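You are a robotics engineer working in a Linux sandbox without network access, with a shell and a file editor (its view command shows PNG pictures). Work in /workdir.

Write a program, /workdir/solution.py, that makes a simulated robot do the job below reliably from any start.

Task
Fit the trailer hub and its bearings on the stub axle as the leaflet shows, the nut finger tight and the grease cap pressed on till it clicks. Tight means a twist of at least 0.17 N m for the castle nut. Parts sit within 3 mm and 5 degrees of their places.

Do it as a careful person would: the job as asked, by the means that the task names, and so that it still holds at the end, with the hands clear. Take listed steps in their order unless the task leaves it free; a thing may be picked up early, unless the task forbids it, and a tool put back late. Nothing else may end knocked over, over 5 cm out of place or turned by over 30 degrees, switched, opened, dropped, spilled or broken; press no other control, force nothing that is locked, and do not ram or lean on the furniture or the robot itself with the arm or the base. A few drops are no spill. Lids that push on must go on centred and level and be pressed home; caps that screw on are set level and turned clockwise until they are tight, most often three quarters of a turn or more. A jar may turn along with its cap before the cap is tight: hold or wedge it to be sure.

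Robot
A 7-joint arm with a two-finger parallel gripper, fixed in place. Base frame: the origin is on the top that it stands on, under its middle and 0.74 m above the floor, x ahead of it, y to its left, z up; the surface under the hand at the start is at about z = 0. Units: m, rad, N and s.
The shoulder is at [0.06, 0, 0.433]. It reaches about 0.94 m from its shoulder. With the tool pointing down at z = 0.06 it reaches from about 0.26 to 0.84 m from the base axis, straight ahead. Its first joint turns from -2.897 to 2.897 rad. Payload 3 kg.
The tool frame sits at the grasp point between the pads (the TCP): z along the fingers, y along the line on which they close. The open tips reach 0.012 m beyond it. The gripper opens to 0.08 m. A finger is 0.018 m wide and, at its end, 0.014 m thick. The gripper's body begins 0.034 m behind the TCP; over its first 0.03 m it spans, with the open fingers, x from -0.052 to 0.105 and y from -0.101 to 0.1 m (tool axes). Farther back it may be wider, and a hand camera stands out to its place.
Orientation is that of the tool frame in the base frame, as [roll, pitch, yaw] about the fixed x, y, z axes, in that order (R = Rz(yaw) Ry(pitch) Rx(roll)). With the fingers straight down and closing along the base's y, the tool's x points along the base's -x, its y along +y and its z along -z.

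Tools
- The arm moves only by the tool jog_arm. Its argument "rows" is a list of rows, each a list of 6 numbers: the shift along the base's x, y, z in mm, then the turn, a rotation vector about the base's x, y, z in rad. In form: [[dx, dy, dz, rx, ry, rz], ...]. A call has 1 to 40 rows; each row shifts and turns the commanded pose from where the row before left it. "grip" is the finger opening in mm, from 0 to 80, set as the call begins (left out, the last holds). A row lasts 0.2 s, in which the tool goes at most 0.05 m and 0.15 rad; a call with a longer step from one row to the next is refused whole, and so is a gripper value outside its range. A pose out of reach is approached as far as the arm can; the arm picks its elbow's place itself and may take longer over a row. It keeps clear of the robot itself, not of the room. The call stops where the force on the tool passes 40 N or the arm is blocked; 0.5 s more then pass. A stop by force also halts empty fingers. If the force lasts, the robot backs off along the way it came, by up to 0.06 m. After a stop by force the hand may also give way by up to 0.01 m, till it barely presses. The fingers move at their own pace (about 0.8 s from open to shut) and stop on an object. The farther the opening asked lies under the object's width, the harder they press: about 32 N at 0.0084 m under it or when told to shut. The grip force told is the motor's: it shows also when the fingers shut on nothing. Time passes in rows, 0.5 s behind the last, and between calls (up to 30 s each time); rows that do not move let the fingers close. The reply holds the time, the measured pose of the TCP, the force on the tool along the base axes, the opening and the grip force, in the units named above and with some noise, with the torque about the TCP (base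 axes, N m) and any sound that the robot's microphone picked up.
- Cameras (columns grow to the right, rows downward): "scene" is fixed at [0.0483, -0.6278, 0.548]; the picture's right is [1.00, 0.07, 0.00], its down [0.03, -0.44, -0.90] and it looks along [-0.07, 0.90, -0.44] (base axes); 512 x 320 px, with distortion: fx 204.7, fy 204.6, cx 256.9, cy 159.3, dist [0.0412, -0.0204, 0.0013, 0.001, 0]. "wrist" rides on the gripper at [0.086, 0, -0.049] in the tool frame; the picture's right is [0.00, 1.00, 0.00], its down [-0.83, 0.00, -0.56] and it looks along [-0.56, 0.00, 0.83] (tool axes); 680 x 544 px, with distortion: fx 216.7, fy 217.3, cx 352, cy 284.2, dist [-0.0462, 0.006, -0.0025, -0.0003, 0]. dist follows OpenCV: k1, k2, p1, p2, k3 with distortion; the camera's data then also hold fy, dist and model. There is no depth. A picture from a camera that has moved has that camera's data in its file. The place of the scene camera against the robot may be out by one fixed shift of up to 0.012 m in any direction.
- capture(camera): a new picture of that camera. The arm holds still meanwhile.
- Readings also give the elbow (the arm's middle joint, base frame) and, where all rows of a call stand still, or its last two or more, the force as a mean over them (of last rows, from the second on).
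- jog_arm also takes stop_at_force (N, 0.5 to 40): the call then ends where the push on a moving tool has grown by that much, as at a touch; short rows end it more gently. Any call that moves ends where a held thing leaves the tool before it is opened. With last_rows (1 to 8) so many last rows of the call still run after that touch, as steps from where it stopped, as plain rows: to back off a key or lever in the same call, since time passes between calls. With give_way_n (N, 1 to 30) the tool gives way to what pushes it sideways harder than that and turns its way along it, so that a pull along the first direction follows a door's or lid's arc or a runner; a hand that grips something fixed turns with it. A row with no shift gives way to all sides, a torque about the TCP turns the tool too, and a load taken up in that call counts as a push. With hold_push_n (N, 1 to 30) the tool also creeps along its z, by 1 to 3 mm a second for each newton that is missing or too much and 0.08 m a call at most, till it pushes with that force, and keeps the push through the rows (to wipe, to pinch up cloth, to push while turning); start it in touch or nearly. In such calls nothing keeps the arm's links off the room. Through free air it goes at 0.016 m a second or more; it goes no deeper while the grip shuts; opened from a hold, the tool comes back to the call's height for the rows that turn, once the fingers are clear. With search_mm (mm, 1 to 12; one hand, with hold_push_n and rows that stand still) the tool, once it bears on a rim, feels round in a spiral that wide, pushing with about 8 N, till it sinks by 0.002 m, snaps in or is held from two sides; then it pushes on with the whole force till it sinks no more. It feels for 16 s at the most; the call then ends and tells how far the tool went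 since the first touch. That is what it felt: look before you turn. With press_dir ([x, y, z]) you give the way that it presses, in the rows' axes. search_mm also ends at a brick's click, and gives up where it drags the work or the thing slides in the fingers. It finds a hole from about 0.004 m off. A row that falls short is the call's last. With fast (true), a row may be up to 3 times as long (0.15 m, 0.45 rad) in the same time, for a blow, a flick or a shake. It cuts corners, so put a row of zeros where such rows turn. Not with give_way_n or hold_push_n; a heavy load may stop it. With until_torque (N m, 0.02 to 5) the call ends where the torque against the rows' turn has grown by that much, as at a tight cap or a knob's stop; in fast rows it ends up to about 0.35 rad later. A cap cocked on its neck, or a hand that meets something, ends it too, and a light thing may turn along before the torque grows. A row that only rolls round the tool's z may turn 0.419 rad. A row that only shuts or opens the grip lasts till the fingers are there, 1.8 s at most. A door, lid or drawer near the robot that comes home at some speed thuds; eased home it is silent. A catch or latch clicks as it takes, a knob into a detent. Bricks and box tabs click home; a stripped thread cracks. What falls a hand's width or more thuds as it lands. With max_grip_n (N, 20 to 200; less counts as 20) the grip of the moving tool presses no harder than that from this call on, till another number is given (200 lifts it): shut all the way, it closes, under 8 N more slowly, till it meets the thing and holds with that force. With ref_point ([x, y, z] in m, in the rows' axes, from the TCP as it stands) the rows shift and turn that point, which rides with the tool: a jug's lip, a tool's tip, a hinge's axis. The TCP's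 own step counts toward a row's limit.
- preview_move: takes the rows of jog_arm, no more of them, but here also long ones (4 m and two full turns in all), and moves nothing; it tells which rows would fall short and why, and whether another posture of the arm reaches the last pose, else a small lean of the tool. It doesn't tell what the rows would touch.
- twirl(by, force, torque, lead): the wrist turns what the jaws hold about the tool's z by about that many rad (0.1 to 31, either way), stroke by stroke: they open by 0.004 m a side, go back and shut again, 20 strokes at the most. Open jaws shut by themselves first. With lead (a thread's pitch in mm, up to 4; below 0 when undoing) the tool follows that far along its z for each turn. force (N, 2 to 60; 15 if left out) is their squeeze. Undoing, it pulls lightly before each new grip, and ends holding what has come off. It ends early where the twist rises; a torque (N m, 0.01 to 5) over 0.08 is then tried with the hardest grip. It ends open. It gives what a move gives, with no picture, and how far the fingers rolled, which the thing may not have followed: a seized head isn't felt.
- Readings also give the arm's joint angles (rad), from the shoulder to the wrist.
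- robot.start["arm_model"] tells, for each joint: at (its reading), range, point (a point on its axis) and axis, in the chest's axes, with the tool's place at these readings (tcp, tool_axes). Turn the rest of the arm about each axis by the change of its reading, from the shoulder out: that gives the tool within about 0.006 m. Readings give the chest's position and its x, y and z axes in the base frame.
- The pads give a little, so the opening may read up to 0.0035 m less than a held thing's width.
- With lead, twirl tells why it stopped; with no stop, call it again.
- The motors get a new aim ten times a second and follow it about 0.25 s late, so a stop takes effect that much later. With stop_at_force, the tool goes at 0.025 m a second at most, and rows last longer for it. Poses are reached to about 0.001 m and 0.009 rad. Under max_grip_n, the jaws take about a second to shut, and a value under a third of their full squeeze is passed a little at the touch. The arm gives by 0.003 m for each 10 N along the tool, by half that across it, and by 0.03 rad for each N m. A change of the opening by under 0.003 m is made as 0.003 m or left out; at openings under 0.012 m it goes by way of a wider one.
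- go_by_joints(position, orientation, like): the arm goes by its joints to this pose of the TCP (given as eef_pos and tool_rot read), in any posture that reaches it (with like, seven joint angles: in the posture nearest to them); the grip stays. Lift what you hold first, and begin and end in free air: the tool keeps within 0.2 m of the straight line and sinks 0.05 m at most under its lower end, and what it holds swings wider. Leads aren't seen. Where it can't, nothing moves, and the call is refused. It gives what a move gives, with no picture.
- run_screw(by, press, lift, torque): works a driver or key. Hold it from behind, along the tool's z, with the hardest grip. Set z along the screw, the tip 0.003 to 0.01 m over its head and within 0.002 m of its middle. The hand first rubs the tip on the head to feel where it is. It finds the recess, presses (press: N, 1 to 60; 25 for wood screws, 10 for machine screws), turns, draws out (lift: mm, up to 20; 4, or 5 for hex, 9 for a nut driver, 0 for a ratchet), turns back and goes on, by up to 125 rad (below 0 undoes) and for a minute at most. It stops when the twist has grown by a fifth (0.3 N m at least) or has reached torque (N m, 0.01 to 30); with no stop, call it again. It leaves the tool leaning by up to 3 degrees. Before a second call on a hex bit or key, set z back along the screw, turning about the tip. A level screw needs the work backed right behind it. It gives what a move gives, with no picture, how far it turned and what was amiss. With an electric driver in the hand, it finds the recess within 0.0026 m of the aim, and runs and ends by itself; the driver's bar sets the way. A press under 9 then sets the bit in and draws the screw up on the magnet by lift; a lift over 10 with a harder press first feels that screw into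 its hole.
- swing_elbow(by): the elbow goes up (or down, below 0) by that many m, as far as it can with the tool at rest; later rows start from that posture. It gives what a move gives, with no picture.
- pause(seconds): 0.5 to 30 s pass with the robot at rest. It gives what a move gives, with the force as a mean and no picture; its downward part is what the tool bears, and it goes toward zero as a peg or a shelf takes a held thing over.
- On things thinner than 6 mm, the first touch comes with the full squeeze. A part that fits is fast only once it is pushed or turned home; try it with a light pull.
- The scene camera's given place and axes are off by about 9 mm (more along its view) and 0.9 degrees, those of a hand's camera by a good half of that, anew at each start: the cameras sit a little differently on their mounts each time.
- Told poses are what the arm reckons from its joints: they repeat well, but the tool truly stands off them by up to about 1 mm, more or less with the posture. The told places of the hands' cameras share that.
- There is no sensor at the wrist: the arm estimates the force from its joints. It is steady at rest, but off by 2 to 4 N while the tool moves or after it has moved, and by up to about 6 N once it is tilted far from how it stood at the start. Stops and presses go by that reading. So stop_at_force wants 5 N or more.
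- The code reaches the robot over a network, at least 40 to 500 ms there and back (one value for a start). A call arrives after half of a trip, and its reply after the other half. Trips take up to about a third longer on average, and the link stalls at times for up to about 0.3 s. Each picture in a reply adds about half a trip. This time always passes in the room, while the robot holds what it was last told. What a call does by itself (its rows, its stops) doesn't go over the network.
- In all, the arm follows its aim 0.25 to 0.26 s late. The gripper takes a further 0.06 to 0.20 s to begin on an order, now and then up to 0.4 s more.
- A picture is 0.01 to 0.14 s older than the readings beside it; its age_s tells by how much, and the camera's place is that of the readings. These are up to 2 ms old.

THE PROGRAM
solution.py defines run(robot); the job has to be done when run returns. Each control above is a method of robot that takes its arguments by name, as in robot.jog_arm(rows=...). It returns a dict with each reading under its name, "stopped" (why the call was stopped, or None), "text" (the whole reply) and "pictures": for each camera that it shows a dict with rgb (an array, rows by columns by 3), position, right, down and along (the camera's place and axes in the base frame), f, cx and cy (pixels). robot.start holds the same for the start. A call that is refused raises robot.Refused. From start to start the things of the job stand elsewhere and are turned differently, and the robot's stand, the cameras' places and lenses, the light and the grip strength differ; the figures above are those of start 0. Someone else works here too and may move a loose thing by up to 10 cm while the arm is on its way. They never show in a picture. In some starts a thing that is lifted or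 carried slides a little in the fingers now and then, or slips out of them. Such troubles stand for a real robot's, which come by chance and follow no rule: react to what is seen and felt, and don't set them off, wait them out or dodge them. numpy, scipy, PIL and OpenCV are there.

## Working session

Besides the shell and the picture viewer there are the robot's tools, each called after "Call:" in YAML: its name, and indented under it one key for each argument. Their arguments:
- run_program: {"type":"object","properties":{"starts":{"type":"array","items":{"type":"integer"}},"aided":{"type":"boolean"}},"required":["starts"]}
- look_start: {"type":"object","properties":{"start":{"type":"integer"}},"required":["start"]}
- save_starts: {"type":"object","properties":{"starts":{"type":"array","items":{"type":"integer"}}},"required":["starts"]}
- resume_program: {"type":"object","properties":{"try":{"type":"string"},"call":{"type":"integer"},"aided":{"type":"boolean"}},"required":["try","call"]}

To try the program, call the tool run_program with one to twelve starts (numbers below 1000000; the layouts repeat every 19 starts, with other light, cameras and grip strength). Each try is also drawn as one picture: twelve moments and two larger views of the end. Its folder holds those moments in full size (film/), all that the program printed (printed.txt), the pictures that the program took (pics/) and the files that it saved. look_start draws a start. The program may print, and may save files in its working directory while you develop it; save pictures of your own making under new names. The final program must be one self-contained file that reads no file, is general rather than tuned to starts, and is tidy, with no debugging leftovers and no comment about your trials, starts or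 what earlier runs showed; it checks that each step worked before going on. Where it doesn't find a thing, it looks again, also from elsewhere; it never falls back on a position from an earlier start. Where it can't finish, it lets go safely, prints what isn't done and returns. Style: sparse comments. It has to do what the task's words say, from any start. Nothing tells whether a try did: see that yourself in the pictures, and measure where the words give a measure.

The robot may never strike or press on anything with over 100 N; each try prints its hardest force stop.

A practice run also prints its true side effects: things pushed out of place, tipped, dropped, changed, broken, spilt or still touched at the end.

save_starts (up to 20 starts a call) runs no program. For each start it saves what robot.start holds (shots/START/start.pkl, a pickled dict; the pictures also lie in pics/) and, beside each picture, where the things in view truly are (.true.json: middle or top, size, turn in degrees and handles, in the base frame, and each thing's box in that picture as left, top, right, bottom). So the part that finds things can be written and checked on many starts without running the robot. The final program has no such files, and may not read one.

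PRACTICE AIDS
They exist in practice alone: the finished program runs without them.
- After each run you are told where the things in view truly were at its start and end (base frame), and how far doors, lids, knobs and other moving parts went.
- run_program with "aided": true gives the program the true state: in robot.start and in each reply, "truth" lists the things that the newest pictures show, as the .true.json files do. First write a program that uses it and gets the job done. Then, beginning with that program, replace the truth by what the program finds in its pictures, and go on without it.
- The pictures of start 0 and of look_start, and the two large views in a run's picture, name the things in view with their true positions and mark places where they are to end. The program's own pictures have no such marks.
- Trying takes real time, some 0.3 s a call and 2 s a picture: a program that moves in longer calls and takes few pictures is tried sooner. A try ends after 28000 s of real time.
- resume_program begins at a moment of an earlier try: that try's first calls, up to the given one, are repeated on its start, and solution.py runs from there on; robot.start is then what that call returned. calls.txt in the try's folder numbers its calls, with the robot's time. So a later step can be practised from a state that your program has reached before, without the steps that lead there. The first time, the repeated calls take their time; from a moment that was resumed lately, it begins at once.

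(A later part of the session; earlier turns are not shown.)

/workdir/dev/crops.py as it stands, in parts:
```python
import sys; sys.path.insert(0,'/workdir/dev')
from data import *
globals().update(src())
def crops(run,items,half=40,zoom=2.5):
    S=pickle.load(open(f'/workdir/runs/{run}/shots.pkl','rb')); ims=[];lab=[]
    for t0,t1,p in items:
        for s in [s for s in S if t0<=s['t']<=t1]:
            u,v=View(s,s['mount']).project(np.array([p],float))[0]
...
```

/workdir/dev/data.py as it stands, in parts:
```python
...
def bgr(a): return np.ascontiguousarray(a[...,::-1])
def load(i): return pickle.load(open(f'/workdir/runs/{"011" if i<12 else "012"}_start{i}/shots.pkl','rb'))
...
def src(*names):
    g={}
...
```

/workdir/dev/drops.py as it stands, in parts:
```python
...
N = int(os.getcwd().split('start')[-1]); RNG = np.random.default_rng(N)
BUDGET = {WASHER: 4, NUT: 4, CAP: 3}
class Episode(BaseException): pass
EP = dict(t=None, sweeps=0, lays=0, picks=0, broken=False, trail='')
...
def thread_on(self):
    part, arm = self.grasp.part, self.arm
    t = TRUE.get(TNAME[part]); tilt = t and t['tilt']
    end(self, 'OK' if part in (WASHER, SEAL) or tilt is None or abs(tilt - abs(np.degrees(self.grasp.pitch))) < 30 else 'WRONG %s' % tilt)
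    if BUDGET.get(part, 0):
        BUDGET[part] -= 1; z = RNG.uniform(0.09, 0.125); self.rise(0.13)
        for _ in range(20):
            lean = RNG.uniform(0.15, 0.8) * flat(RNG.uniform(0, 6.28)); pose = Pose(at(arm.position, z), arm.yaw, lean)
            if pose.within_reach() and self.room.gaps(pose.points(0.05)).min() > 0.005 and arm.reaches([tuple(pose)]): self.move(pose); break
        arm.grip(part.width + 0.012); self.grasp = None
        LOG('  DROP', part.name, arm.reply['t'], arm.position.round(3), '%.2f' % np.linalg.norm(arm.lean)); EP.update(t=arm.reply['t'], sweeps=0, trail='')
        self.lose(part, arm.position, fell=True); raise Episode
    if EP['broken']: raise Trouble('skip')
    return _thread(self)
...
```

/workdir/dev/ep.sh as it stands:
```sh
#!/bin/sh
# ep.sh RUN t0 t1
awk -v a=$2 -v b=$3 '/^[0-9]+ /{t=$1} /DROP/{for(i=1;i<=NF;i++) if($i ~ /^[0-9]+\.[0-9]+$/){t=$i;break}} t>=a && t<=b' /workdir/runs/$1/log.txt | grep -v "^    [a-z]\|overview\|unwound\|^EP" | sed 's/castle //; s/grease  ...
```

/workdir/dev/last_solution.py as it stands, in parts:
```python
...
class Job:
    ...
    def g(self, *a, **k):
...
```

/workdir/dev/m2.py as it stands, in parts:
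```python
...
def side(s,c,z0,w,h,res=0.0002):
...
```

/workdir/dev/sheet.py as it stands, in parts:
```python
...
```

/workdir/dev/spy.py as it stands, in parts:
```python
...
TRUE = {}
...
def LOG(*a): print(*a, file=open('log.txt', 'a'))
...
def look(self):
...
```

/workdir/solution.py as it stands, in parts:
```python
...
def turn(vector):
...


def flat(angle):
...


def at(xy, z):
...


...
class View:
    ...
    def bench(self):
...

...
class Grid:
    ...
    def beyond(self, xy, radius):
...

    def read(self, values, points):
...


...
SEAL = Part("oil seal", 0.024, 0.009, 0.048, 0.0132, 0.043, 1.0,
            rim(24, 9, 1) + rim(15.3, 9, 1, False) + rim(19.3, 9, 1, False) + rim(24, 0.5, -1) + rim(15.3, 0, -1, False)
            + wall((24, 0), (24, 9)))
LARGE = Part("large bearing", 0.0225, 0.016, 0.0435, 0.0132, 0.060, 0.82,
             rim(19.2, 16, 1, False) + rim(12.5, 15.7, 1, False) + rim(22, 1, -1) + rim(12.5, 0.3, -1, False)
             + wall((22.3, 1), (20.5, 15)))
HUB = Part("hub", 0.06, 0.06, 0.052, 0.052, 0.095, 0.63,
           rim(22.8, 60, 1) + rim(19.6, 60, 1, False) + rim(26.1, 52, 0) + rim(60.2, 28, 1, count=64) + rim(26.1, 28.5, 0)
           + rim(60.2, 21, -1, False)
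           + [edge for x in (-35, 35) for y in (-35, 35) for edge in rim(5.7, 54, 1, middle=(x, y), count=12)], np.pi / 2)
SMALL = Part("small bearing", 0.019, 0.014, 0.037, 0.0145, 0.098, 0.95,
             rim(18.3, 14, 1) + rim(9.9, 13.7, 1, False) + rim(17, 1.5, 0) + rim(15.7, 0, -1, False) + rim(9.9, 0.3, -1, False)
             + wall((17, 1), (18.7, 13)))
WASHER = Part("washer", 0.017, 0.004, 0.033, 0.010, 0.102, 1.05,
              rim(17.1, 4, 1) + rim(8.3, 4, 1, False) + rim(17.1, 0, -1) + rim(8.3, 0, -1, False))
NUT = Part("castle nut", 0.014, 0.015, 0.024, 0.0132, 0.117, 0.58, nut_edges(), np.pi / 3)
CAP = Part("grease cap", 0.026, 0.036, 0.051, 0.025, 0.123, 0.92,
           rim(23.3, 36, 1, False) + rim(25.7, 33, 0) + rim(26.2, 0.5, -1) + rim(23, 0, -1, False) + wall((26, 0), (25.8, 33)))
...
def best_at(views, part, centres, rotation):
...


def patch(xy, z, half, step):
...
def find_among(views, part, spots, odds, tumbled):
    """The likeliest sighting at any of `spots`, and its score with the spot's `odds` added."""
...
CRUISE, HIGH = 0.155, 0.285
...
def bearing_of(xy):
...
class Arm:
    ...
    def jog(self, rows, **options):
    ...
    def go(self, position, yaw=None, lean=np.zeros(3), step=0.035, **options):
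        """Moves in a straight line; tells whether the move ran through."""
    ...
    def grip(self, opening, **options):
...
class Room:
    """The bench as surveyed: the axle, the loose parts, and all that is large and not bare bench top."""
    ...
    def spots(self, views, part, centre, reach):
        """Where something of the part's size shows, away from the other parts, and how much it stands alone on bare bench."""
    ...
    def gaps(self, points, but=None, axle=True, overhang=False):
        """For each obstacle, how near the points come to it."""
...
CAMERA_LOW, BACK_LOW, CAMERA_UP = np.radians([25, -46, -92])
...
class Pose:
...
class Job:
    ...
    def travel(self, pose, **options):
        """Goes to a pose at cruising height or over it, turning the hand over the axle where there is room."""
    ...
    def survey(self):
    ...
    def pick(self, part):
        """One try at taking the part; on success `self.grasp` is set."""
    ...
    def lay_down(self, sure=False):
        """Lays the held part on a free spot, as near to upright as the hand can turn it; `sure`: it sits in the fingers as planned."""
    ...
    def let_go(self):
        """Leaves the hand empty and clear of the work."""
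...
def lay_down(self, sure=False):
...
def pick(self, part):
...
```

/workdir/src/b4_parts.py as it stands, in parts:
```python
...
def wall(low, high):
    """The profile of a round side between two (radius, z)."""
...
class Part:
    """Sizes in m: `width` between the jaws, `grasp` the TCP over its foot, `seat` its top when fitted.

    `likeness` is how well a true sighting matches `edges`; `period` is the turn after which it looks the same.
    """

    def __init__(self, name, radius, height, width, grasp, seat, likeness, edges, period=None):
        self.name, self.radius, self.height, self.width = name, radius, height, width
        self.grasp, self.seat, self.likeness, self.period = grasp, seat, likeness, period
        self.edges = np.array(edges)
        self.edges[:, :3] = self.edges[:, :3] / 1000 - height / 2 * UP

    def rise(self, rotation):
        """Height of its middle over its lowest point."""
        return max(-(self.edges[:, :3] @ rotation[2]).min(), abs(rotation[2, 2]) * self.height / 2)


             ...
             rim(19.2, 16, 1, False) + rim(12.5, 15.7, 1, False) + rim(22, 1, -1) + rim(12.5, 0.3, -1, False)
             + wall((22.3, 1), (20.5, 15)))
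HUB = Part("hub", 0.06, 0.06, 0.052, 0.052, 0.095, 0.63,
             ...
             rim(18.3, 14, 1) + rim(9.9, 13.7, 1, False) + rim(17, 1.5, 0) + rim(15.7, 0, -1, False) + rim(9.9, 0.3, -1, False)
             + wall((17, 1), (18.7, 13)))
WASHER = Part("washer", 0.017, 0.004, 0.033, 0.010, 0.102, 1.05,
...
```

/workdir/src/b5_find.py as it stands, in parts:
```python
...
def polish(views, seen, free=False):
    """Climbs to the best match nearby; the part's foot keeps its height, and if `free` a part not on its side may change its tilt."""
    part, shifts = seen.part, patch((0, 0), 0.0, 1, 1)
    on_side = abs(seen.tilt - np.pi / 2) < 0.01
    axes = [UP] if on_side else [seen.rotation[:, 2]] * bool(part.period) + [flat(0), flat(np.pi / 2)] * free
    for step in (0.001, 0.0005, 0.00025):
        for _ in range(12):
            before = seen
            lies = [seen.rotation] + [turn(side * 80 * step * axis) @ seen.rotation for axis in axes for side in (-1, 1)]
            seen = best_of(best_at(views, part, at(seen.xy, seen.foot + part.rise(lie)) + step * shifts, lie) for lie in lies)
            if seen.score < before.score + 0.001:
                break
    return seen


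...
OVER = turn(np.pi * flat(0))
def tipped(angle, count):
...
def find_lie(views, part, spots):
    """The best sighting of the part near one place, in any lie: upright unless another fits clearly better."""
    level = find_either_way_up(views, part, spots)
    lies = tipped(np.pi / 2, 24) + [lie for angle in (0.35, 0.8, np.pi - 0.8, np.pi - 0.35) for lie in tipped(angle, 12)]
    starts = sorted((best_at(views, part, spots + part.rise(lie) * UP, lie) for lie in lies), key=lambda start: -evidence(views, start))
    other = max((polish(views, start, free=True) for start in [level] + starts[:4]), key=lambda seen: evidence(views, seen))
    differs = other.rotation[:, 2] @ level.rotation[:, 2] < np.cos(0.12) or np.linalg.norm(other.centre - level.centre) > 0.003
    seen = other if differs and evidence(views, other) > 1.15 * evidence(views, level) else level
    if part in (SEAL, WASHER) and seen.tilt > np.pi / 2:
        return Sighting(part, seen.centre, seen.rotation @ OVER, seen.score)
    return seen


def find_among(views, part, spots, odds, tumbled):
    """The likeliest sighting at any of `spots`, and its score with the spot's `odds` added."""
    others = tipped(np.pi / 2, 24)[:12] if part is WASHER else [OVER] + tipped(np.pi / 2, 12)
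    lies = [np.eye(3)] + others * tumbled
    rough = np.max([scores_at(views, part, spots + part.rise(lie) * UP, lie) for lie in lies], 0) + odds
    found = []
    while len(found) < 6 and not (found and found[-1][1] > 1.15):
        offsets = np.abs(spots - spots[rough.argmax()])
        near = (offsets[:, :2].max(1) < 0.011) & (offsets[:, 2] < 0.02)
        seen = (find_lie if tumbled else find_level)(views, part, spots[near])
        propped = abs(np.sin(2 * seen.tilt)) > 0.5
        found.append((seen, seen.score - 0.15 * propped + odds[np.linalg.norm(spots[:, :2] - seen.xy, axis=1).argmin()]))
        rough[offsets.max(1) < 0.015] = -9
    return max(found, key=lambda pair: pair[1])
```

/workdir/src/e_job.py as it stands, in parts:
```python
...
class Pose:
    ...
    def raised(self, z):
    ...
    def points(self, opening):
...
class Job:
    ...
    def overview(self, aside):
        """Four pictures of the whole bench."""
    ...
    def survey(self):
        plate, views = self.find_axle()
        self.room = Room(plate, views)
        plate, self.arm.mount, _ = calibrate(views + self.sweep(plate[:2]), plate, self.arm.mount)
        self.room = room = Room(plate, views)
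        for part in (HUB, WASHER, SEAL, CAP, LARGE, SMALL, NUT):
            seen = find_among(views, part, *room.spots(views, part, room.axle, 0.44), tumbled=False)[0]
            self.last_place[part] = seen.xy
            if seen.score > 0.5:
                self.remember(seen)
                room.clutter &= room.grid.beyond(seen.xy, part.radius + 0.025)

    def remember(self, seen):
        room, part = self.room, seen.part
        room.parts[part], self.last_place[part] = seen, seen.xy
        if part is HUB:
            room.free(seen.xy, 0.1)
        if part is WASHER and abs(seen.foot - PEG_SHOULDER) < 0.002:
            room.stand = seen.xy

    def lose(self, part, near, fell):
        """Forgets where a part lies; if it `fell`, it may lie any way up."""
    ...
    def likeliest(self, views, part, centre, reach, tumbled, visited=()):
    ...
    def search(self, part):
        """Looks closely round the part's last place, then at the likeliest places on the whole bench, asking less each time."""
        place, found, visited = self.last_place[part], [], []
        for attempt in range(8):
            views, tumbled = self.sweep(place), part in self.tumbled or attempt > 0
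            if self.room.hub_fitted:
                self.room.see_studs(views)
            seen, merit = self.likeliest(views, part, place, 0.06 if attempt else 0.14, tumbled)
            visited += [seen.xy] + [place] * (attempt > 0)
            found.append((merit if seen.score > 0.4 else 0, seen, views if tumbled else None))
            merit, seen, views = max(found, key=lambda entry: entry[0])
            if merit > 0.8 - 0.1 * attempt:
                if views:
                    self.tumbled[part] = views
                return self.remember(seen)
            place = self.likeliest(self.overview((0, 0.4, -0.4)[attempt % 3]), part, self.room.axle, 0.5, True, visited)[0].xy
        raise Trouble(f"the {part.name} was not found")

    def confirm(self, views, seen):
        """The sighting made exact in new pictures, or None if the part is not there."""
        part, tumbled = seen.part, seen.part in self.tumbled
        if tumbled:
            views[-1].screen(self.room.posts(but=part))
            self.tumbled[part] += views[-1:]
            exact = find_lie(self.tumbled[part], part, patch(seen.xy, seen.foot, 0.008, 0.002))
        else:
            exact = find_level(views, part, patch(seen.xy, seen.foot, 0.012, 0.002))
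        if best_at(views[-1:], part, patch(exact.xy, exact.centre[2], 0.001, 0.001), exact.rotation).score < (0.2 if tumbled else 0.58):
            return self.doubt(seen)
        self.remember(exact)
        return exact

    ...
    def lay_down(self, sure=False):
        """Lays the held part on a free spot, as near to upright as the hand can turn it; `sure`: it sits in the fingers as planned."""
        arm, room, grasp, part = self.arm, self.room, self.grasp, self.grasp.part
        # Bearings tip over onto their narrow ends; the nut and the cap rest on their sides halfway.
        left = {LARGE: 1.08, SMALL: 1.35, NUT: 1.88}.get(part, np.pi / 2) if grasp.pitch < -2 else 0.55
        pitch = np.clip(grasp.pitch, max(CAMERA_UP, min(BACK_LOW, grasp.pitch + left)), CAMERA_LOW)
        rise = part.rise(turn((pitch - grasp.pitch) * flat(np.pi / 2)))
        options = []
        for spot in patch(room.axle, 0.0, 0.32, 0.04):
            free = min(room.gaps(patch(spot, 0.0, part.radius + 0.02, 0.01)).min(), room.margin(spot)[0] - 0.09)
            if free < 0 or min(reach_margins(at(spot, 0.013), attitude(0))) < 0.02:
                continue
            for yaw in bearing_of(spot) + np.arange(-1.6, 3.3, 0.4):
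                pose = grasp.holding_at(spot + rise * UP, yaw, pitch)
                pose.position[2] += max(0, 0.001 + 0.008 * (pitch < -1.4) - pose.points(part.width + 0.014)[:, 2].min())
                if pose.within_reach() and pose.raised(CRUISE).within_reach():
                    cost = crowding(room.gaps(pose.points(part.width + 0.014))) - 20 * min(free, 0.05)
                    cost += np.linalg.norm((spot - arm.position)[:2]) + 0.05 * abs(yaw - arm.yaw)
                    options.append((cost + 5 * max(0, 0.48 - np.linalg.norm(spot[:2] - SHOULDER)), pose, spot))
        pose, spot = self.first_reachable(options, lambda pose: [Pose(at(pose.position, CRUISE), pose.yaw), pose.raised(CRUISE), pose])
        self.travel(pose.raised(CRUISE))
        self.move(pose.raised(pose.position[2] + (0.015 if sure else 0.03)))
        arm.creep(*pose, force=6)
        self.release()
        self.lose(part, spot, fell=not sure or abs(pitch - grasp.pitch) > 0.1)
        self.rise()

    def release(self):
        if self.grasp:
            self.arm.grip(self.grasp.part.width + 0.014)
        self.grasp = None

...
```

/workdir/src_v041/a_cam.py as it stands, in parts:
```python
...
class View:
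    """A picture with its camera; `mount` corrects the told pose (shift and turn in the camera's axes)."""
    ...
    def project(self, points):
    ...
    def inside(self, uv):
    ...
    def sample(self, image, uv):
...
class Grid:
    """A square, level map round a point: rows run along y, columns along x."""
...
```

```bash
cd /workdir && echo 118; sh dev/ep.sh 042_start118 366 560; echo 119; sh dev/ep.sh 042_start119 1542 1720; echo 120; sh dev/ep.sh 042_start120 573 671; sh dev/ep.sh 042_start120 1745 1830
```

```text
118
  DROP washer 367.4 [ 0.549 -0.249  0.123] 0.76
389 sweep [ 0.548 -0.25   0.156] [ 0.3  0.7 -0.7  2.2  0.8  0.6  1. ]
389 M 1.27 washer sc 0.93 tilt 0 at [0.505, -0.243, 0.002] err [0.7, -0.2, 0.0] tt 0
389 G gap 0.000 yaw 2.77 pitch -0.61 lean 0.61 open 14 depth 14
409 G gap -0.005 yaw 2.77 pitch 0.00 lean 0.00 open 14 depth 11
449 confirm washer sc 0.87 tilt 0 at [0.505, -0.243, 0.002] err [1.2, 0.1, 0.0] tt 0
   creep pick False [0.9 0.1 5.2] 0.0184 [-1.4, -0.3, 0.6]
460 pick FAILED washer
476 sweep [ 0.505 -0.243  0.156]
476 M 1.31 washer sc 0.96 tilt 0 at [0.505, -0.243, 0.002] err [0.7, -0.1, 0.0] tt 0
476 G gap 0.000 yaw 2.77 pitch -0.61 lean 0.61 open 14 depth 14
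499 G gap -0.005 yaw -0.55 pitch 0.00 lean 0.00 open 14 depth 11
547 confirm washer sc 0.95 tilt 0 at [0.505, -0.243, 0.002] err [0.9, -0.1, 0.0] tt 0
   creep pick False [ 0.4 -0.1  5.1] 0.0183 [-0.6, -0.3, 0.1]
555 pick FAILED washer
119
  DROP cap 1542.9 [0.463 0.168 0.093] 0.58
1572 sweep [0.462 0.168 0.155]
1572 M 0.34 cap sc 0.37 tilt 90 at [0.472, 0.088, 0.035] err [355.6, 575.2, 9.2] tt 91
1602 M 0.19 cap sc 0.14 tilt 90 at [0.369, -0.267, 0.026] err [253.1, 220.1, 0.2] tt 91
1648 sweep [ 0.4   -0.023  0.156]
1648 M -0.10 cap sc 0.08 tilt 90 at [0.352, -0.264, 0.026] err [235.6, 222.9, 0.2] tt 91
1677 M 0.33 cap sc 0.35 tilt 90 at [0.439, 0.119, 0.089] err [323.3, 605.6, 63.2] tt 91
120
  DROP washer 574.1 [0.441 0.435 0.112] 0.17
594 sweep [0.38  0.41  0.155]
594 M 1.42 washer sc 1.07 tilt 0 at [0.439, 0.432, 0.002] err [0.0, 1.3, 0.0] tt 180
594 G gap 0.008 yaw -0.85 pitch 0.17 lean 0.17 open 14 depth 13
611 G gap 0.009 yaw -0.85 pitch 0.17 lean 0.17 open 14 depth 13
616 confirm None
616 pick FAILED washer
638 sweep [0.377 0.408 0.155]
638 M 1.39 washer sc 1.08 tilt 0 at [0.386, 0.514, 0.002]
659 confirm washer sc 1.05 tilt 0 at [0.386, 0.513, 0.002]
670 pick washer width 0.0322 force 17.5 offset [ 0.  -0.1 12. ]
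   creep thread_on False [ 0.1 -0.3 11.6] 0.1116 [-0.7, -1.3, -1.0]
1747 pick cap width 0.0499 force 17.3 offset [-0.1 -0.4  6.8]
1763 lay_down [0.115 0.631] lean 0.80
1778 sweep [0.115 0.631 0.155]
1778 M 1.33 cap sc 0.98 tilt 180 at [0.116, 0.631, 0.018] err [-0.9, 0.8, 0.0] tt 0
1778 G gap 0.066 yaw 3.06 pitch -2.71 lean 0.44 open 14 depth 7
1783 G gap 0.066 yaw 3.06 pitch -2.71 lean 0.44 open 14 depth 7
1788 confirm cap sc 1.01 tilt 0 at [0.116, 0.631, 0.018] err [-0.9, 1.3, 0.0] tt 0
1788 pick FAILED cap
1794 G gap 0.066 yaw 3.06 pitch -2.71 lean 0.44 open 14 depth 7
1800 confirm cap sc 1.02 tilt 0 at [0.116, 0.631, 0.018] err [-0.6, 1.3, 0.0] tt 0
1800 pick FAILED cap
1811 confirm cap sc 1.02 tilt 0 at [0.116, 0.631, 0.018] err [-0.9, 1.1, 0.0] tt 0
1829 pick cap width 0.0513 force 18.2 offset [-0.1 -0.7  6.3]
```

```bash
cd /workdir
for r in 116 118; do grep "lay_down\|likeliest.*cap\|pick grease" runs/042_start$r/log.txt | awk '$1>1380 || /creep/' | sed 's/likeliest merit/M/; s/grease //; s/err.*true//' | cut -c1-90 | sed -n '/cap/,$p' | tail -22; done; python - <<'E'
import sys; sys.path.insert(0,'dev')
from crops import *
crops('042_start118',[(2330,2370,(0.0,0.0,0.0))]) if 0 else None
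E
```

```text
2137 M 1.21 cap sc 0.86 tilt 90 at [0.558, 0.497, 0.026]  tilt 91
2162 pick cap width 0.0509 force 17.4 offset [-0.1 -0.3  6.4]
2178 lay_down [0.561 0.497] lean 0.80
2191 M 1.36 cap sc 1.02 tilt 0 at [0.532, 0.486, 0.018]  tilt 0
2228 pick cap width 0.0513 force 17.1 offset [ 0.1 -0.6  6.6]
2246 M 1.28 cap sc 0.98 tilt 180 at [0.657, 0.486, 0.018]
2277 pick cap width 0.0517 force 17.3 offset [-0.2 -0.1  6.4]
2299 lay_down [0.521 0.497] lean 1.13
2312 M 1.26 cap sc 0.92 tilt 180 at [0.49, 0.51, 0.018]  tilt 180
2342 pick cap width 0.0517 force 17.4 offset [-0.6  0.7  6.3]
2358 lay_down [0.521 0.497] lean 1.14
2384 M 1.21 cap sc 0.89 tilt 180 at [0.571, 0.526, 0.018]
2413 pick cap width 0.0505 force 17.4 offset [-0.5  0.   6.4]
2434 lay_down [0.561 0.497] lean 1.14
2460 M 1.24 cap sc 0.91 tilt 180 at [0.614, 0.523, 0.018]  tilt 180
2491 pick cap width 0.0509 force 16.8 offset [-0.7  0.1  6.4]
2512 lay_down [0.561 0.497] lean 1.13
2538 M 1.20 cap sc 0.85 tilt 90 at [0.556, 0.503, 0.026]  tilt 91
2565 pick cap width 0.0505 force 17.5 offset [-1.1  0.2  6. ]
2581 lay_down [0.561 0.497] lean 0.80
2594 M 1.38 cap sc 1.04 tilt 0 at [0.543, 0.479, 0.018]  tilt 0
2618 pick cap width 0.0509 force 17.7 offset [-0.6  0.1  6.7]
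2336 lay_down [ 0.631 -0.425] lean 1.13
2358 M 1.27 cap sc 0.92 tilt 90 at [0.633, -0.423, 0.026]  tilt 91
2399 pick cap width 0.0499 force 15.6 offset [ 0.4 -0.3  6.5]
2416 lay_down [ 0.631 -0.425] lean 0.80
2438 M 1.39 cap sc 1.04 tilt 0 at [0.626, -0.426, 0.018]  tilt 0
2465 pick cap width 0.0502 force 16.7 offset [-0.5 -0.3  6.3]
2487 M 1.24 cap sc 0.93 tilt 180 at [0.529, -0.413, 0.018]  tilt 180
2520 pick cap width 0.0521 force 16.1 offset [-0.3 -0.2  6. ]
2544 lay_down [ 0.631 -0.425] lean 1.14
2575 M 1.23 cap sc 0.89 tilt 180 at [0.657, -0.464, 0.018]  tilt 180
2607 pick cap width 0.0514 force 16.6 offset [-0.8  0.5  6.3]
2635 lay_down [ 0.631 -0.425] lean 1.13
2658 M 1.15 cap sc 0.82 tilt 180 at [0.614, -0.48, 0.018]  tilt 180
2688 pick cap width 0.0504 force 18.6 offset [-0.3  0.1  7.4]
2717 lay_down [ 0.631 -0.425] lean 1.13
2739 M 1.25 cap sc 0.90 tilt 90 at [0.632, -0.423, 0.026]  tilt 91
2781 pick cap width 0.0499 force 15.7 offset [-0.2  0.   6.9]
2797 lay_down [ 0.631 -0.425] lean 0.80
2819 M 1.38 cap sc 1.04 tilt 0 at [0.629, -0.43, 0.018]  tilt 0
2846 pick cap width 0.0514 force 16.7 offset [ 0.5 -0.1  7.2]
2869 M 1.38 cap sc 1.06 tilt 0 at [0.594, -0.48, 0.018]  tilt 0
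2901 pick cap width 0.0509 force 16.4 offset [0.1 0.1 6.8]
```

```bash
cd /workdir && awk '$2>2530 && $2<2548' runs/042_start118/calls.txt; awk '$2>2305 && $2<2312' runs/042_start116/calls.txt | head -3; cat src/*.py dev/spy.py > solution.py; cat >> solution.py <<'E'
def main(job):
    arm = job.arm
    def tell(tag):
        v = arm.look(); t = TRUE.get('grease cap'); LOG(tag, arm.position.round(4), arm.width, arm.reply['wrist_force'], t and (t['centre'], t['tilt']))
        cv2.imwrite('%s.png' % tag, v.rgb[..., ::-1])
    LOG(arm.yaw, arm.lean); tell('a'); arm.grip(0.065); tell('b')
    for k in range(3):
        arm.jog([[0, 0, 15, 0, 0, 0], [0] * 6]); tell('c%d' % k)
E
```

```text
938 2533.9 s jog_arm
939 2536.0 s jog_arm
940 2540.6 s jog_arm
941 2542.2 s jog_arm
942 2544.1 s jog_arm
943 2546.5 s jog_arm
1061 2305.6 s jog_arm
1062 2305.7 s capture
1063 2308.8 s jog_arm
```

Call:
resume_program:
  try: "042_start118"
  call: 940
  aided: true

```text
start 118: the program ran to its end; ended at 2549 s after 9 calls; force stops 0; side effects: none; picture: runs/043_start118/film.png
truly, at the start (base frame, m): hub oil seal middle [0.386, -0.047, 0.005], turned -132.0 degrees; large taper bearing middle [0.546, 0.001, 0.008], turned -116.0 degrees; trailer hub middle [0.231, -0.213, 0.03], turned -130.0 degrees; small taper bearing middle [0.381, -0.309, 0.007], turned 23.0 degrees; thrust washer middle [0.548, -0.25, 0.018], turned 180.0 degrees; castle nut middle [0.508, -0.201, 0.008], turned 67.0 degrees; grease cap middle [0.489, -0.321, 0.018], turned 0.0 degrees; hub leaflet middle [0.258, -0.514, 0.133], turned -178.0 degrees
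truly, at the end (base frame, m): trailer hub middle [0.35, -0.184, 0.065], turned -130.0 degrees; small taper bearing middle [0.35, -0.185, 0.091], turned 23.0 degrees; thrust washer middle [0.349, -0.185, 0.1], turned 129.0 degrees; castle nut middle [0.35, -0.185, 0.109], turned 112.0 degrees; grease cap middle [0.629, -0.422, 0.026], turned 34.0 degrees; hub leaflet middle [0.258, -0.514, 0.133], turned -178.0 degrees
```

```bash
cd /workdir && cat runs/043_start118/log.txt | cut -c1-200; python - <<'E'
import cv2,numpy as np
ims=[cv2.imread(f'/workdir/runs/043_start118/{t}.png')[200:480,210:490] for t in ('a','b','c0','c2')]
cv2.imwrite('/workdir/dev/o.png',np.hstack(ims))
E
```

```text
2.1588853086613753 [-0.94410431 -0.63179891  0.        ]
a [ 0.6275 -0.4213  0.0343] 0.0521 [0.8, -1.5, -4.0] ([0.63, -0.426, 0.031], 90)
b [ 0.6276 -0.4212  0.0344] 0.065 [0.5, -0.9, -4.1] ([0.629, -0.422, 0.026], 91)
c0 [ 0.6279 -0.4211  0.0495] 0.065 [0.0, -1.9, -4.0] ([0.629, -0.422, 0.026], 91)
c1 [ 0.6278 -0.4212  0.0645] 0.065 [0.5, -1.7, -4.7] ([0.629, -0.422, 0.026], 91)
c2 [ 0.6279 -0.4212  0.0797] 0.065 [1.0, -1.4, -4.0] ([0.629, -0.422, 0.026], 91)
```

View /workdir/dev/o.png

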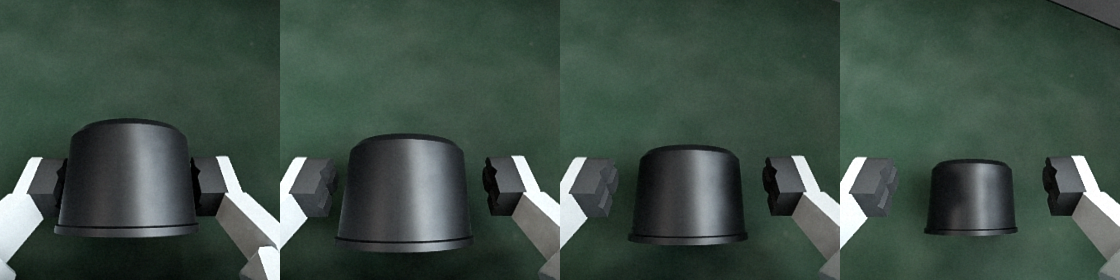

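```bash
cd /workdir && python - <<'E'
import sys; sys.path.insert(0,'dev')
from data import *
globals().update(src())
ims=[]
for r in ('042_start119','042_start120','042_start118'):
    S=pickle.load(open(f'/workdir/runs/{r}/shots.pkl','rb')); mount,plate=S[-1]['mount'],S[-1]['plate']
    V=[View(s,mount) for s in S[:4]]; g=Grid((0.35,0),0.9,0.0045); P=g.points(0.0)
    best=np.zeros(P.shape[:2]); im=np.zeros(P.shape[:2]+(3,),np.uint8)
    for v in V:
        uv=v.project(P); w=v.inside(uv)*(1+v.sample(v.bench,uv))/(1+np.linalg.norm(uv-[340,150],axis=-1)/900); m=w>best; im[m]=v.sample(v.rgb,uv)[m]; best=np.maximum(best,w)
    im=bgr(im); c=lambda xy: tuple(int(x) for x in (np.array(xy)-g.corner)/g.step)
    cv2.circle(im,c((0.06,0)),int(.83/g.step),(0,255,255),1); cv2.circle(im,c((0,0)),4,(0,0,255),-1)
    if '119' in r: cv2.circle(im,c((0.116,-0.487)),5,(255,0,255),2)
    ims.append(im[::-1])
cv2.imwrite('dev/o.png',np.hstack(ims))
E
```

```text
(no output)
```

View /workdir/dev/o.png

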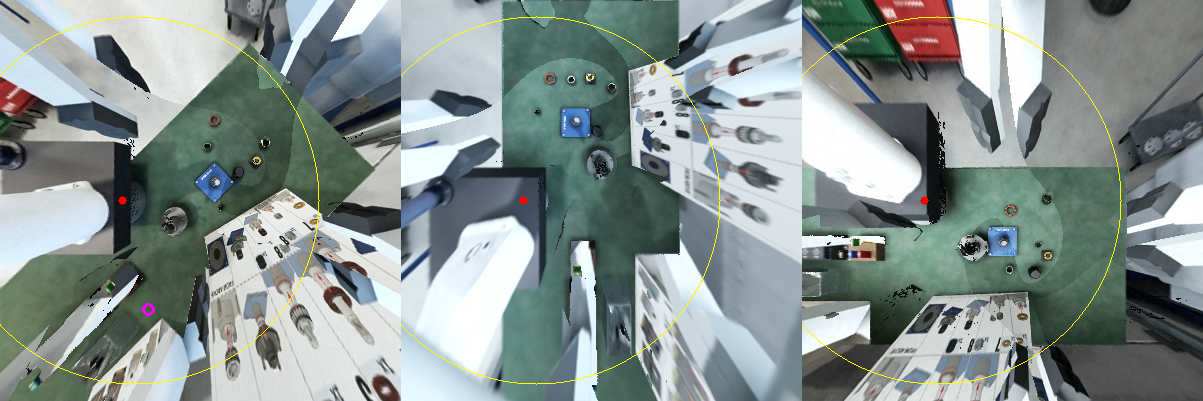

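```bash
cd /workdir && python - <<'E'
def sub(f,a,b):
    s=open(f).read(); assert s.count(a)==1,(f,a,s.count(a)); open(f,'w').write(s.replace(a,b))
f='src/e_job.py'
sub(f,'''        self.room = room = Room(plate, views)
        for part in (HUB, WASHER, SEAL, CAP, LARGE, SMALL, NUT):
            seen = find_among(views, part, *room.spots(views, part, room.axle, 0.44), tumbled=False)[0]
            self.last_place[part] = seen.xy
            if seen.score > 0.5:
                self.remember(seen)
                room.clutter &= room.grid.beyond(seen.xy, part.radius + 0.025)
''','''        self.room = Room(plate, views)
        self.locate(views, [HUB, WASHER, SEAL, CAP, LARGE, SMALL, NUT])

    def locate(self, views, parts):
        """Finds the parts that stand upright anywhere on the bench."""
        room = self.room
        for part in parts:
            seen = find_among(views, part, *room.spots(views, part, room.axle, 0.44), tumbled=False)[0]
            self.lose(part, seen.xy, fell=False)
            if seen.score > 0.5:
                self.remember(seen)
                room.clutter &= room.grid.beyond(seen.xy, part.radius + 0.025)

    def gone(self, views, seen, least):
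        """Whether the pictures fail to show the part as it was seen."""
        return best_at(views, seen.part, patch(seen.xy, seen.centre[2], 0.001, 0.001), seen.rotation).score < least
''')
sub(f,'''            place = self.likeliest(self.overview((0, 0.4, -0.4)[attempt % 3]), part, self.room.axle, 0.5, True, visited)[0].xy
''','''            views = self.overview((0, 0.4, -0.4)[attempt % 3])
            self.locate(views, [other for other, known in self.room.parts.items() if self.gone(views, known, 0.3)])
            place = self.likeliest(views, part, self.room.axle, 0.5, True, visited)[0].xy
''')
sub(f,'''        if best_at(views[-1:], part, patch(exact.xy, exact.centre[2], 0.001, 0.001), exact.rotation).score < (0.2 if tumbled else 0.58):''','''        if self.gone(views[-1:], exact, 0.2 if tumbled else 0.58):''')
sub(f,'''        self.release()
        self.lose(part, spot, fell=not sure or abs(pitch - grasp.pitch) > 0.1)
''','''        self.release(0.024)
        self.lose(part, spot, fell=not sure or abs(pitch - grasp.pitch) > 0.1)
        arm.go(*pose.raised(arm.position[2] + 0.05), step=0.006)
''')
sub(f,'''    def release(self):
        if self.grasp:
            self.arm.grip(self.grasp.part.width + 0.014)
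''','''    def release(self, slack=0.014):
        if self.grasp:
            self.arm.grip(self.grasp.part.width + slack)
''')
sub(f,'room.gaps(pose.points(part.width + 0.014))','room.gaps(pose.points(part.width + 0.024))')
s=open('dev/drops.py').read()
s=s.replace("BUDGET = {WASHER: 4, NUT: 4, CAP: 3}","BUDGET = {SEAL: 1, LARGE: 2, SMALL: 2, WASHER: 2, NUT: 3, CAP: 2}").replace("RNG.uniform(0.15, 0.8)","RNG.uniform(0.1, 0.6)")
open('dev/drops.py','w').write(s)
E
cat src/*.py dev/spy.py dev/drops.py > solution.py; python -c "import ast;ast.parse(open('solution.py').read())"
```

```text
(no output)
```

Call:
run_program:
  starts: [121,122,123,124,125,126]
  aided: true

```text
start 121: the program ran to its end; ended at 2348 s after 1095 calls; force stops 0; side effects: none; picture: runs/044_start121/film.png
truly, at the start (base frame, m): hub oil seal middle [0.329, 0.14, 0.005], turned 109.0 degrees; large taper bearing middle [0.305, 0.331, 0.008], turned -121.0 degrees; trailer hub middle [0.349, 0.68, 0.03], turned -98.0 degrees; small taper bearing middle [0.189, 0.299, 0.007], turned 50.0 degrees; thrust washer middle [0.25, 0.252, 0.018], turned 90.0 degrees; castle nut middle [0.351, 0.205, 0.008], turned 58.0 degrees; grease cap middle [0.399, 0.32, 0.018], turned 121.0 degrees; hub leaflet middle [-0.004, 0.485, 0.133], turned 90.0 degrees
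truly, at the end (base frame, m): trailer hub middle [0.315, 0.45, 0.065], turned -98.0 degrees; small taper bearing middle [0.315, 0.45, 0.096], turned 136.0 degrees; thrust washer middle [0.475, 0.206, 0.002], turned 162.0 degrees; castle nut middle [0.476, 0.203, 0.012], turned -22.0 degrees; grease cap middle [0.474, 0.251, 0.018], turned 29.0 degrees

start 122: the program ran to its end; ended at 1953 s after 824 calls; force stops 0; side effects: none; picture: runs/044_start122/film.png
truly, at the start (base frame, m): hub oil seal middle [0.685, 0.333, 0.005], turned -144.0 degrees; large taper bearing middle [0.461, 0.283, 0.008], turned 19.0 degrees; trailer hub middle [0.311, -0.015, 0.03], turned -153.0 degrees; small taper bearing middle [0.655, 0.128, 0.007], turned 73.0 degrees; thrust washer middle [0.67, 0.246, 0.018], turned -135.0 degrees; castle nut middle [0.431, 0.055, 0.008], turned -34.0 degrees; grease cap middle [0.36, 0.237, 0.018], turned -171.0 degrees; hub leaflet middle [0.742, -0.039, 0.133], turned -135.0 degrees
truly, at the end (base frame, m): trailer hub middle [0.484, 0.152, 0.065], turned -151.0 degrees; grease cap middle [0.484, 0.152, 0.105], turned -165.0 degrees; hub leaflet middle [0.742, -0.039, 0.133], turned -135.0 degrees

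start 123: the program ran to its end; ended at 3039 s after 1328 calls; force stops 0; side effects: none; picture: runs/044_start123/film.png
truly, at the start (base frame, m): hub oil seal middle [0.116, 0.497, 0.005], turned 35.0 degrees; large taper bearing middle [0.185, 0.609, 0.008], turned 179.0 degrees; trailer hub middle [0.261, 0.152, 0.03], turned 78.0 degrees; small taper bearing middle [0.241, 0.5, 0.007], turned 103.0 degrees; thrust washer middle [0.3, 0.548, 0.018], turned -90.0 degrees; castle nut middle [0.387, 0.566, 0.008], turned -126.0 degrees; grease cap middle [0.379, 0.299, 0.018], turned -163.0 degrees
truly, at the end (base frame, m): trailer hub middle [0.235, 0.35, 0.065], turned 77.0 degrees; small taper bearing middle [0.07, 0.589, 0.007], turned 109.0 degrees; thrust washer middle [0.155, 0.549, 0.002], turned -3.0 degrees; castle nut middle [0.181, 0.86, 0.012], turned 162.0 degrees; grease cap middle [0.157, 0.67, 0.026], turned 82.0 degrees

start 124: the program ran to its end; ended at 2814 s after 1142 calls; force stops 1, the hardest at 40 N; side effects: none; picture: runs/044_start124/film.png
truly, at the start (base frame, m): hub oil seal middle [0.52, 0.326, 0.005], turned -131.0 degrees; large taper bearing middle [0.632, 0.36, 0.008], turned 50.0 degrees; trailer hub middle [0.289, 0.239, 0.03], turned 31.0 degrees; small taper bearing middle [0.349, 0.394, 0.007], turned 154.0 degrees; thrust washer middle [0.635, 0.281, 0.018], turned -135.0 degrees; castle nut middle [0.411, 0.044, 0.008], turned 113.0 degrees; grease cap middle [0.462, -0.066, 0.018], turned -135.0 degrees; hub leaflet middle [0.742, 0.075, 0.133], turned -134.0 degrees
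truly, at the end (base frame, m): trailer hub middle [0.449, 0.187, 0.065], turned 35.0 degrees; grease cap middle [0.449, 0.187, 0.105], turned 169.0 degrees; hub leaflet middle [0.742, 0.075, 0.133], turned -134.0 degrees

start 125: the program ran to its end; ended at 2200 s after 1015 calls; force stops 0; side effects: none; picture: runs/044_start125/film.png
truly, at the start (base frame, m): hub oil seal middle [0.211, 0.448, 0.005], turned 135.0 degrees; large taper bearing middle [0.098, 0.497, 0.008], turned -97.0 degrees; trailer hub middle [0.329, 0.215, 0.03], turned 98.0 degrees; small taper bearing middle [0.216, 0.593, 0.007], turned 96.0 degrees; thrust washer middle [0.3, 0.548, 0.018], turned -90.0 degrees; castle nut middle [0.137, 0.637, 0.008], turned -158.0 degrees; grease cap middle [0.411, 0.401, 0.018], turned -101.0 degrees; hub leaflet middle [0.57, 0.281, 0.133], turned -89.0 degrees
truly, at the end (base frame, m): trailer hub middle [0.234, 0.35, 0.065], turned 98.0 degrees; grease cap middle [0.234, 0.35, 0.105], turned -35.0 degrees; hub leaflet middle [0.57, 0.281, 0.133], turned -89.0 degrees

start 126: the program ran to its end; ended at 2225 s after 960 calls; force stops 0; side effects: wh inner was dropped, not set down; picture: runs/044_start126/film.png
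truly, at the start (base frame, m): hub oil seal middle [0.689, 0.19, 0.005], turned -42.0 degrees; large taper bearing middle [0.615, 0.094, 0.008], turned 54.0 degrees; trailer hub middle [0.393, 0.308, 0.03], turned -51.0 degrees; small taper bearing middle [0.575, 0.342, 0.007], turned -76.0 degrees; thrust washer middle [0.706, 0.281, 0.018], turned -135.0 degrees; castle nut middle [0.557, 0.056, 0.008], turned -145.0 degrees; grease cap middle [0.427, 0.08, 0.018], turned 109.0 degrees; hub leaflet middle [0.709, -0.052, 0.133], turned -134.0 degrees
truly, at the end (base frame, m): trailer hub middle [0.519, 0.186, 0.065], turned -52.0 degrees; grease cap middle [0.519, 0.186, 0.105], turned 121.0 degrees; hub leaflet middle [0.709, -0.053, 0.133], turned -134.0 degrees
```

```bash
cd /workdir; for d in runs/044_*; do echo == $d; grep "^EP\|TROUBLE\|Error" $d/log.txt | grep -v "OK t [0-9-]*  s[0-9?]*$" | sed 's/^EP //; s/castle //; s/grease //'; grep -c "^EP" $d/log.txt; done
```

```text
== runs/044_start121
small bearing FAIL the small bearing stays 6 mm above its seat t 520-719  s180 L-155
TROUBLE the small bearing stays 6 mm above its seat
TROUBLE skip
nut FAIL test limit t 908-1470  s90 L-65 s0 L-25 s0 X s0 X s0 X s0 X s0 X s0 s0 X
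TROUBLE test limit
cap OK t 1500-1725  s? L-155 s139 L-105 s0 X
cap OK t 1730-2326  s180 L-155 s180 L-155 s? L-155 s? L-155 s180 L-155 s180 L-155 s180 L-155 s91 L-60 s0
TROUBLE skip
9
== runs/044_start122
nut OK t 1065-1255  s90 L-135 s90 L-65 s0
nut OK t 1307-1525  s90 s90 L50 s0
8
== runs/044_start123
small bearing FAIL test limit t 445-1249  s180 L-155 s180 L-155 s180 L-155 s81 s81 X X X X X X X X s81 s81 s81 s81 L-65
TROUBLE test limit
TROUBLE skip
nut OK t 1445-1629  s? L-160 s90 L-65 s0
nut OK t 1634-1814  s? L-155 s90 L-65 s0
nut FAIL test limit t 1818-2307  s90 s90 X X X s90 s90 s90 X s90 X s90 s90 s90 X
TROUBLE test limit
cap FAIL test limit t 2355-3037  s130 L155 s174 L-155 s? L-155 s180 L-155 s? L-155 s? L-155 s180 L-155 s? L-155 s180 L-155
TROUBLE test limit
10
== runs/044_start124
small bearing OK t 674-929  s180 L-155 s180 L-155 s? L-155 s0
nut OK t 1183-1339  s90 L-65 s0
nut OK t 1344-1559  s180 L-155 s90 L-65 s0
cap OK t 1843-2356  s? s? L-155 s180 L-155 s? L-155 s? L-155 s? L-155 s0
cap OK t 2362-2771  s? L-155 s180 L-155 s91 L-60 s180 L-155 s91 L-60 s0
11
== runs/044_start125
small bearing OK t 422-548  s180 L-155 s0
nut OK t 814-997  s180 L-155 s90 L-65 s0
nut OK t 1002-1170  s180 L-155 s90 L-65 s0
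nut OK t 1175-1413  s180 s180 L-155 s90 L-65 s0
cap OK t 1628-1817  s180 L-155 s91 L-60 s0
cap OK t 1822-2160  s180 L-155 s180 s180 L-155 s91 L-60 s0
11
== runs/044_start126
small bearing OK t 424-545  s180 L-155 s0
small bearing OK t 550-729  s180 L-155 s180 L-155 s0
washer OK t 857-1068  s180 s180 L-40 s180
nut OK t 1196-1328  s0 s0
nut OK t 1333-1558  s90 L110 s90 L45 s0
nut OK t 1564-1836  s? s? L-155 s90 L45 s0
cap OK t 2052-2119  s0 X
cap OK t 2124-2184  s0 X
12
```

```bash
cd /workdir; echo 126; sh dev/ep.sh 044_start126 90 345 | cut -c1-100; echo 121; sh dev/ep.sh 044_start121 560 680| cut -c1-100; echo 123; sh dev/ep.sh 044_start123 730 860| cut -c1-100
```

```text
126
100 confirm oil seal sc 1.01 tilt 0 at [0.652, 0.169, 0.004] err [0.4, -0.4, -0.5] tt 180
114 pick oil seal width 0.0382 force 2.3 offset [0.  0.2 8.1]
135 thread_on foot 0.0676
173 press_home oil seal proud 0.3
173 fit min seal force 0.1
181 confirm large bearing sc 0.98 tilt 0 at [0.615, 0.094, 0.008] err [-0.3, -0.4, 0.0] tt 0
195 pick large bearing width 0.0433 force 19.5 offset [-0.2  0.2  4.6]
  DROP large bearing 200.1 [0.615 0.094 0.123] 0.37
218 sweep [0.596 0.112 0.155]
218 M 1.45 large bearing sc 1.13 tilt 0 at [0.602, 0.106, 0.008] err [0.2, -1.0, 0.0] tt 0
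230 confirm large bearing sc 1.09 tilt 0 at [0.602, 0.106, 0.008] err [-0.0, -1.0, 0.0] tt 0
246 pick large bearing width 0.0441 force 19.4 offset [-0.   0.9  4.6]
  ~ 250.1 thud
  DROP large bearing 250.1 [0.602 0.106 0.118] 0.15
264 sweep [0.594 0.114 0.155]
264 M 1.41 large bearing sc 1.09 tilt 0 at [0.599, 0.11, 0.008] err [0.4, -1.1, 0.0] tt 0
276 confirm large bearing sc 1.06 tilt 0 at [0.599, 0.11, 0.008] err [0.4, -1.1, 0.0] tt 0
291 pick large bearing width 0.0433 force 18.1 offset [ 0.1 -0.   4.8]
312 thread_on foot 0.0672
343 press_home large bearing proud 0.1
121
560 G gap 0.007 yaw 2.63 pitch -2.71 lean 0.44 open 14 depth 9
565 confirm small bearing sc 0.76 tilt 180 at [0.157, 0.258, 0.007] err [0.8, -0.3, 0.0] tt 180
577 pick small bearing width 0.0357 force 17.9 offset [0.8 0.6 9.7]
  ! 585.6 the held thing left the tool [0.315 0.45  0.155] 0.021
608 press 6.3
619 press 6.0
631 press 6.0
645 press 5.8
656 press 6.1
668 press 5.9
123
743 sweep [0.066 0.59  0.155]
743 M 0.72 small bearing sc 0.49 tilt 90 at [0.066, 0.592, 0.018] err [-0.2, -2.1, 1.4] tt 81
743 G gap 0.085 yaw 2.99 pitch -1.13 lean 0.44 open 14 depth 7
755 G gap 0.085 yaw 2.99 pitch -1.13 lean 0.44 open 14 depth 7
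759 confirm small bearing sc 0.48 tilt 47 at [0.066, 0.596, 0.016] err [-0.2, 1.7, -0.7] tt 81
759 pick FAILED small bearing
762 G gap 0.095 yaw -0.40 pitch 0.09 lean 0.74 open 14 depth 7
773 G gap 0.085 yaw 2.97 pitch -1.13 lean 0.44 open 14 depth 8
787 confirm small bearing sc 0.49 tilt 46 at [0.066, 0.595, 0.016] err [0.0, 1.4, -0.9] tt 81
787 pick FAILED small bearing
791 G gap 0.094 yaw -0.40 pitch 0.09 lean 0.71 open 14 depth 8
802 G gap 0.085 yaw 2.91 pitch -1.13 lean 0.44 open 14 depth 8
817 confirm small bearing sc 0.50 tilt 48 at [0.066, 0.596, 0.016] err [-0.2, 2.2, -0.7] tt 81
817 pick FAILED small bearing
821 G gap 0.090 yaw -0.52 pitch 0.09 lean 0.75 open 14 depth 7
832 G gap 0.072 yaw 0.02 pitch 0.44 lean 0.69 open 14 depth 8
844 confirm small bearing sc 0.44 tilt 90 at [0.066, 0.591, 0.018] err [0.3, -2.6, 1.4] tt 81
844 pick FAILED small bearing
848 G gap 0.085 yaw 2.99 pitch -1.13 lean 0.44 open 14 depth 7
859 G gap 0.088 yaw -0.51 pitch 0.17 lean 0.71 open 14 depth 8
```

```bash
cd /workdir && python - <<'E'
def sub(f,a,b):
    s=open(f).read(); assert s.count(a)==1,(f,a,s.count(a)); open(f,'w').write(s.replace(a,b))
f='src/b4_parts.py'
sub(f,'''`period` is the turn after which it looks the same.
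''','''`period` is the turn after which it looks the same;
    `side` is its tilt when it lies on its side.
''')
sub(f,'edges, period=None):','edges, period=None, side=np.pi / 2):')
sub(f,'self.grasp, self.seat, self.likeness, self.period = grasp, seat, likeness, period','self.grasp, self.seat, self.likeness, self.period, self.side = grasp, seat, likeness, period, side')
sub(f,'wall((22.3, 1), (20.5, 15)))','wall((22.3, 1), (20.5, 15)), side=1.7)')
sub(f,'wall((17, 1), (18.7, 13)))','wall((17, 1), (18.7, 13)), side=1.42)')
f='src/b5_find.py'
sub(f,'abs(seen.tilt - np.pi / 2) < 0.01','abs(seen.tilt - part.side) < 0.01')
sub(f,'lies = tipped(np.pi / 2, 24) + [lie','lies = tipped(part.side, 24) + [lie')
sub(f,'tipped(np.pi / 2, 24)[:12] if part is WASHER else [OVER] + tipped(np.pi / 2, 12)','tipped(part.side, 24)[:12] if part is WASHER else [OVER] + tipped(part.side, 12)')
E
cat > dev/capflip.py <<'E'

import os
N = int(os.getcwd().split('start')[-1])
MODE = {}
def HOOK(grasp, pitch):
    if MODE['invert']: return CAMERA_LOW if grasp.pitch > -2 and grasp.pitch < 0 else (np.radians(-70) if grasp.pitch > 0.5 else pitch)
    return grasp.pitch + MODE['left']
def TELL(job, tag):
    job.arm.look(); t = TRUE.get('grease cap'); MODE['trail'] += ' %s:%s' % (tag, t and '%d/z%.0f' % (t['tilt'], 1000 * t['centre'][2]))
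def main(job):
    job.survey(); job.waiting = [CAP]; arm = job.arm
    lefts = [[1.57, 1.72, 1.85], [1.72, 1.35, 1.85]][N % 2] * 5
    for _ in range(34):
        job.pick(CAP)
        if not job.grasp: continue
        try:
            if abs(job.grasp.pitch) < 0.6:
                job.rise(0.13); job.travel(Pose(at(job.room.axle + 0.17 * flat(bearing_of(job.room.axle) + [0.0, 1.6][N % 2])[:2], CRUISE), arm.yaw))
                job.grasp.pitch = 0.0; MODE.update(invert=False, left=-1.5, trail=''); job.lay_down(True); continue
            inverted = abs(job.grasp.pitch) > 2.2
            if inverted and not lefts: break
            MODE.update(invert=not inverted, left=lefts.pop(0) if inverted else 0, trail='%.0f w%.1f' % (np.degrees(job.grasp.pitch), 1000 * arm.width))
            job.lay_down(True); TELL(job, 'end')
            if inverted: LOG('EP left', MODE['left'], MODE['trail'], arm.reply['t'])
        except Dropped:
            job.release(); job.lose(CAP, arm.position, True)
    job.let_go()
E
cat src/*.py dev/spy.py dev/capflip.py | python -c "
import sys; s=sys.stdin.read()
a='        rise = part.rise(turn((pitch - grasp.pitch)'; assert a in s; s=s.replace(a,'        pitch = HOOK(grasp, pitch)\n'+a)
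a='        self.release(0.024)\n'; assert a in s; s=s.replace(a,'        MODE[\"trail\"] += \" dz%.1f f%.0f\" % (1000 * (arm.position[2] - pose.position[2]), arm.reply[\"wrist_force\"][2]); TELL(self, \"held\")\n'+a+'        TELL(self, \"open\")\n')
open('solution.py','w').write(s)"; python -c "import ast;ast.parse(open('solution.py').read())"
```

```text
(no output)
```

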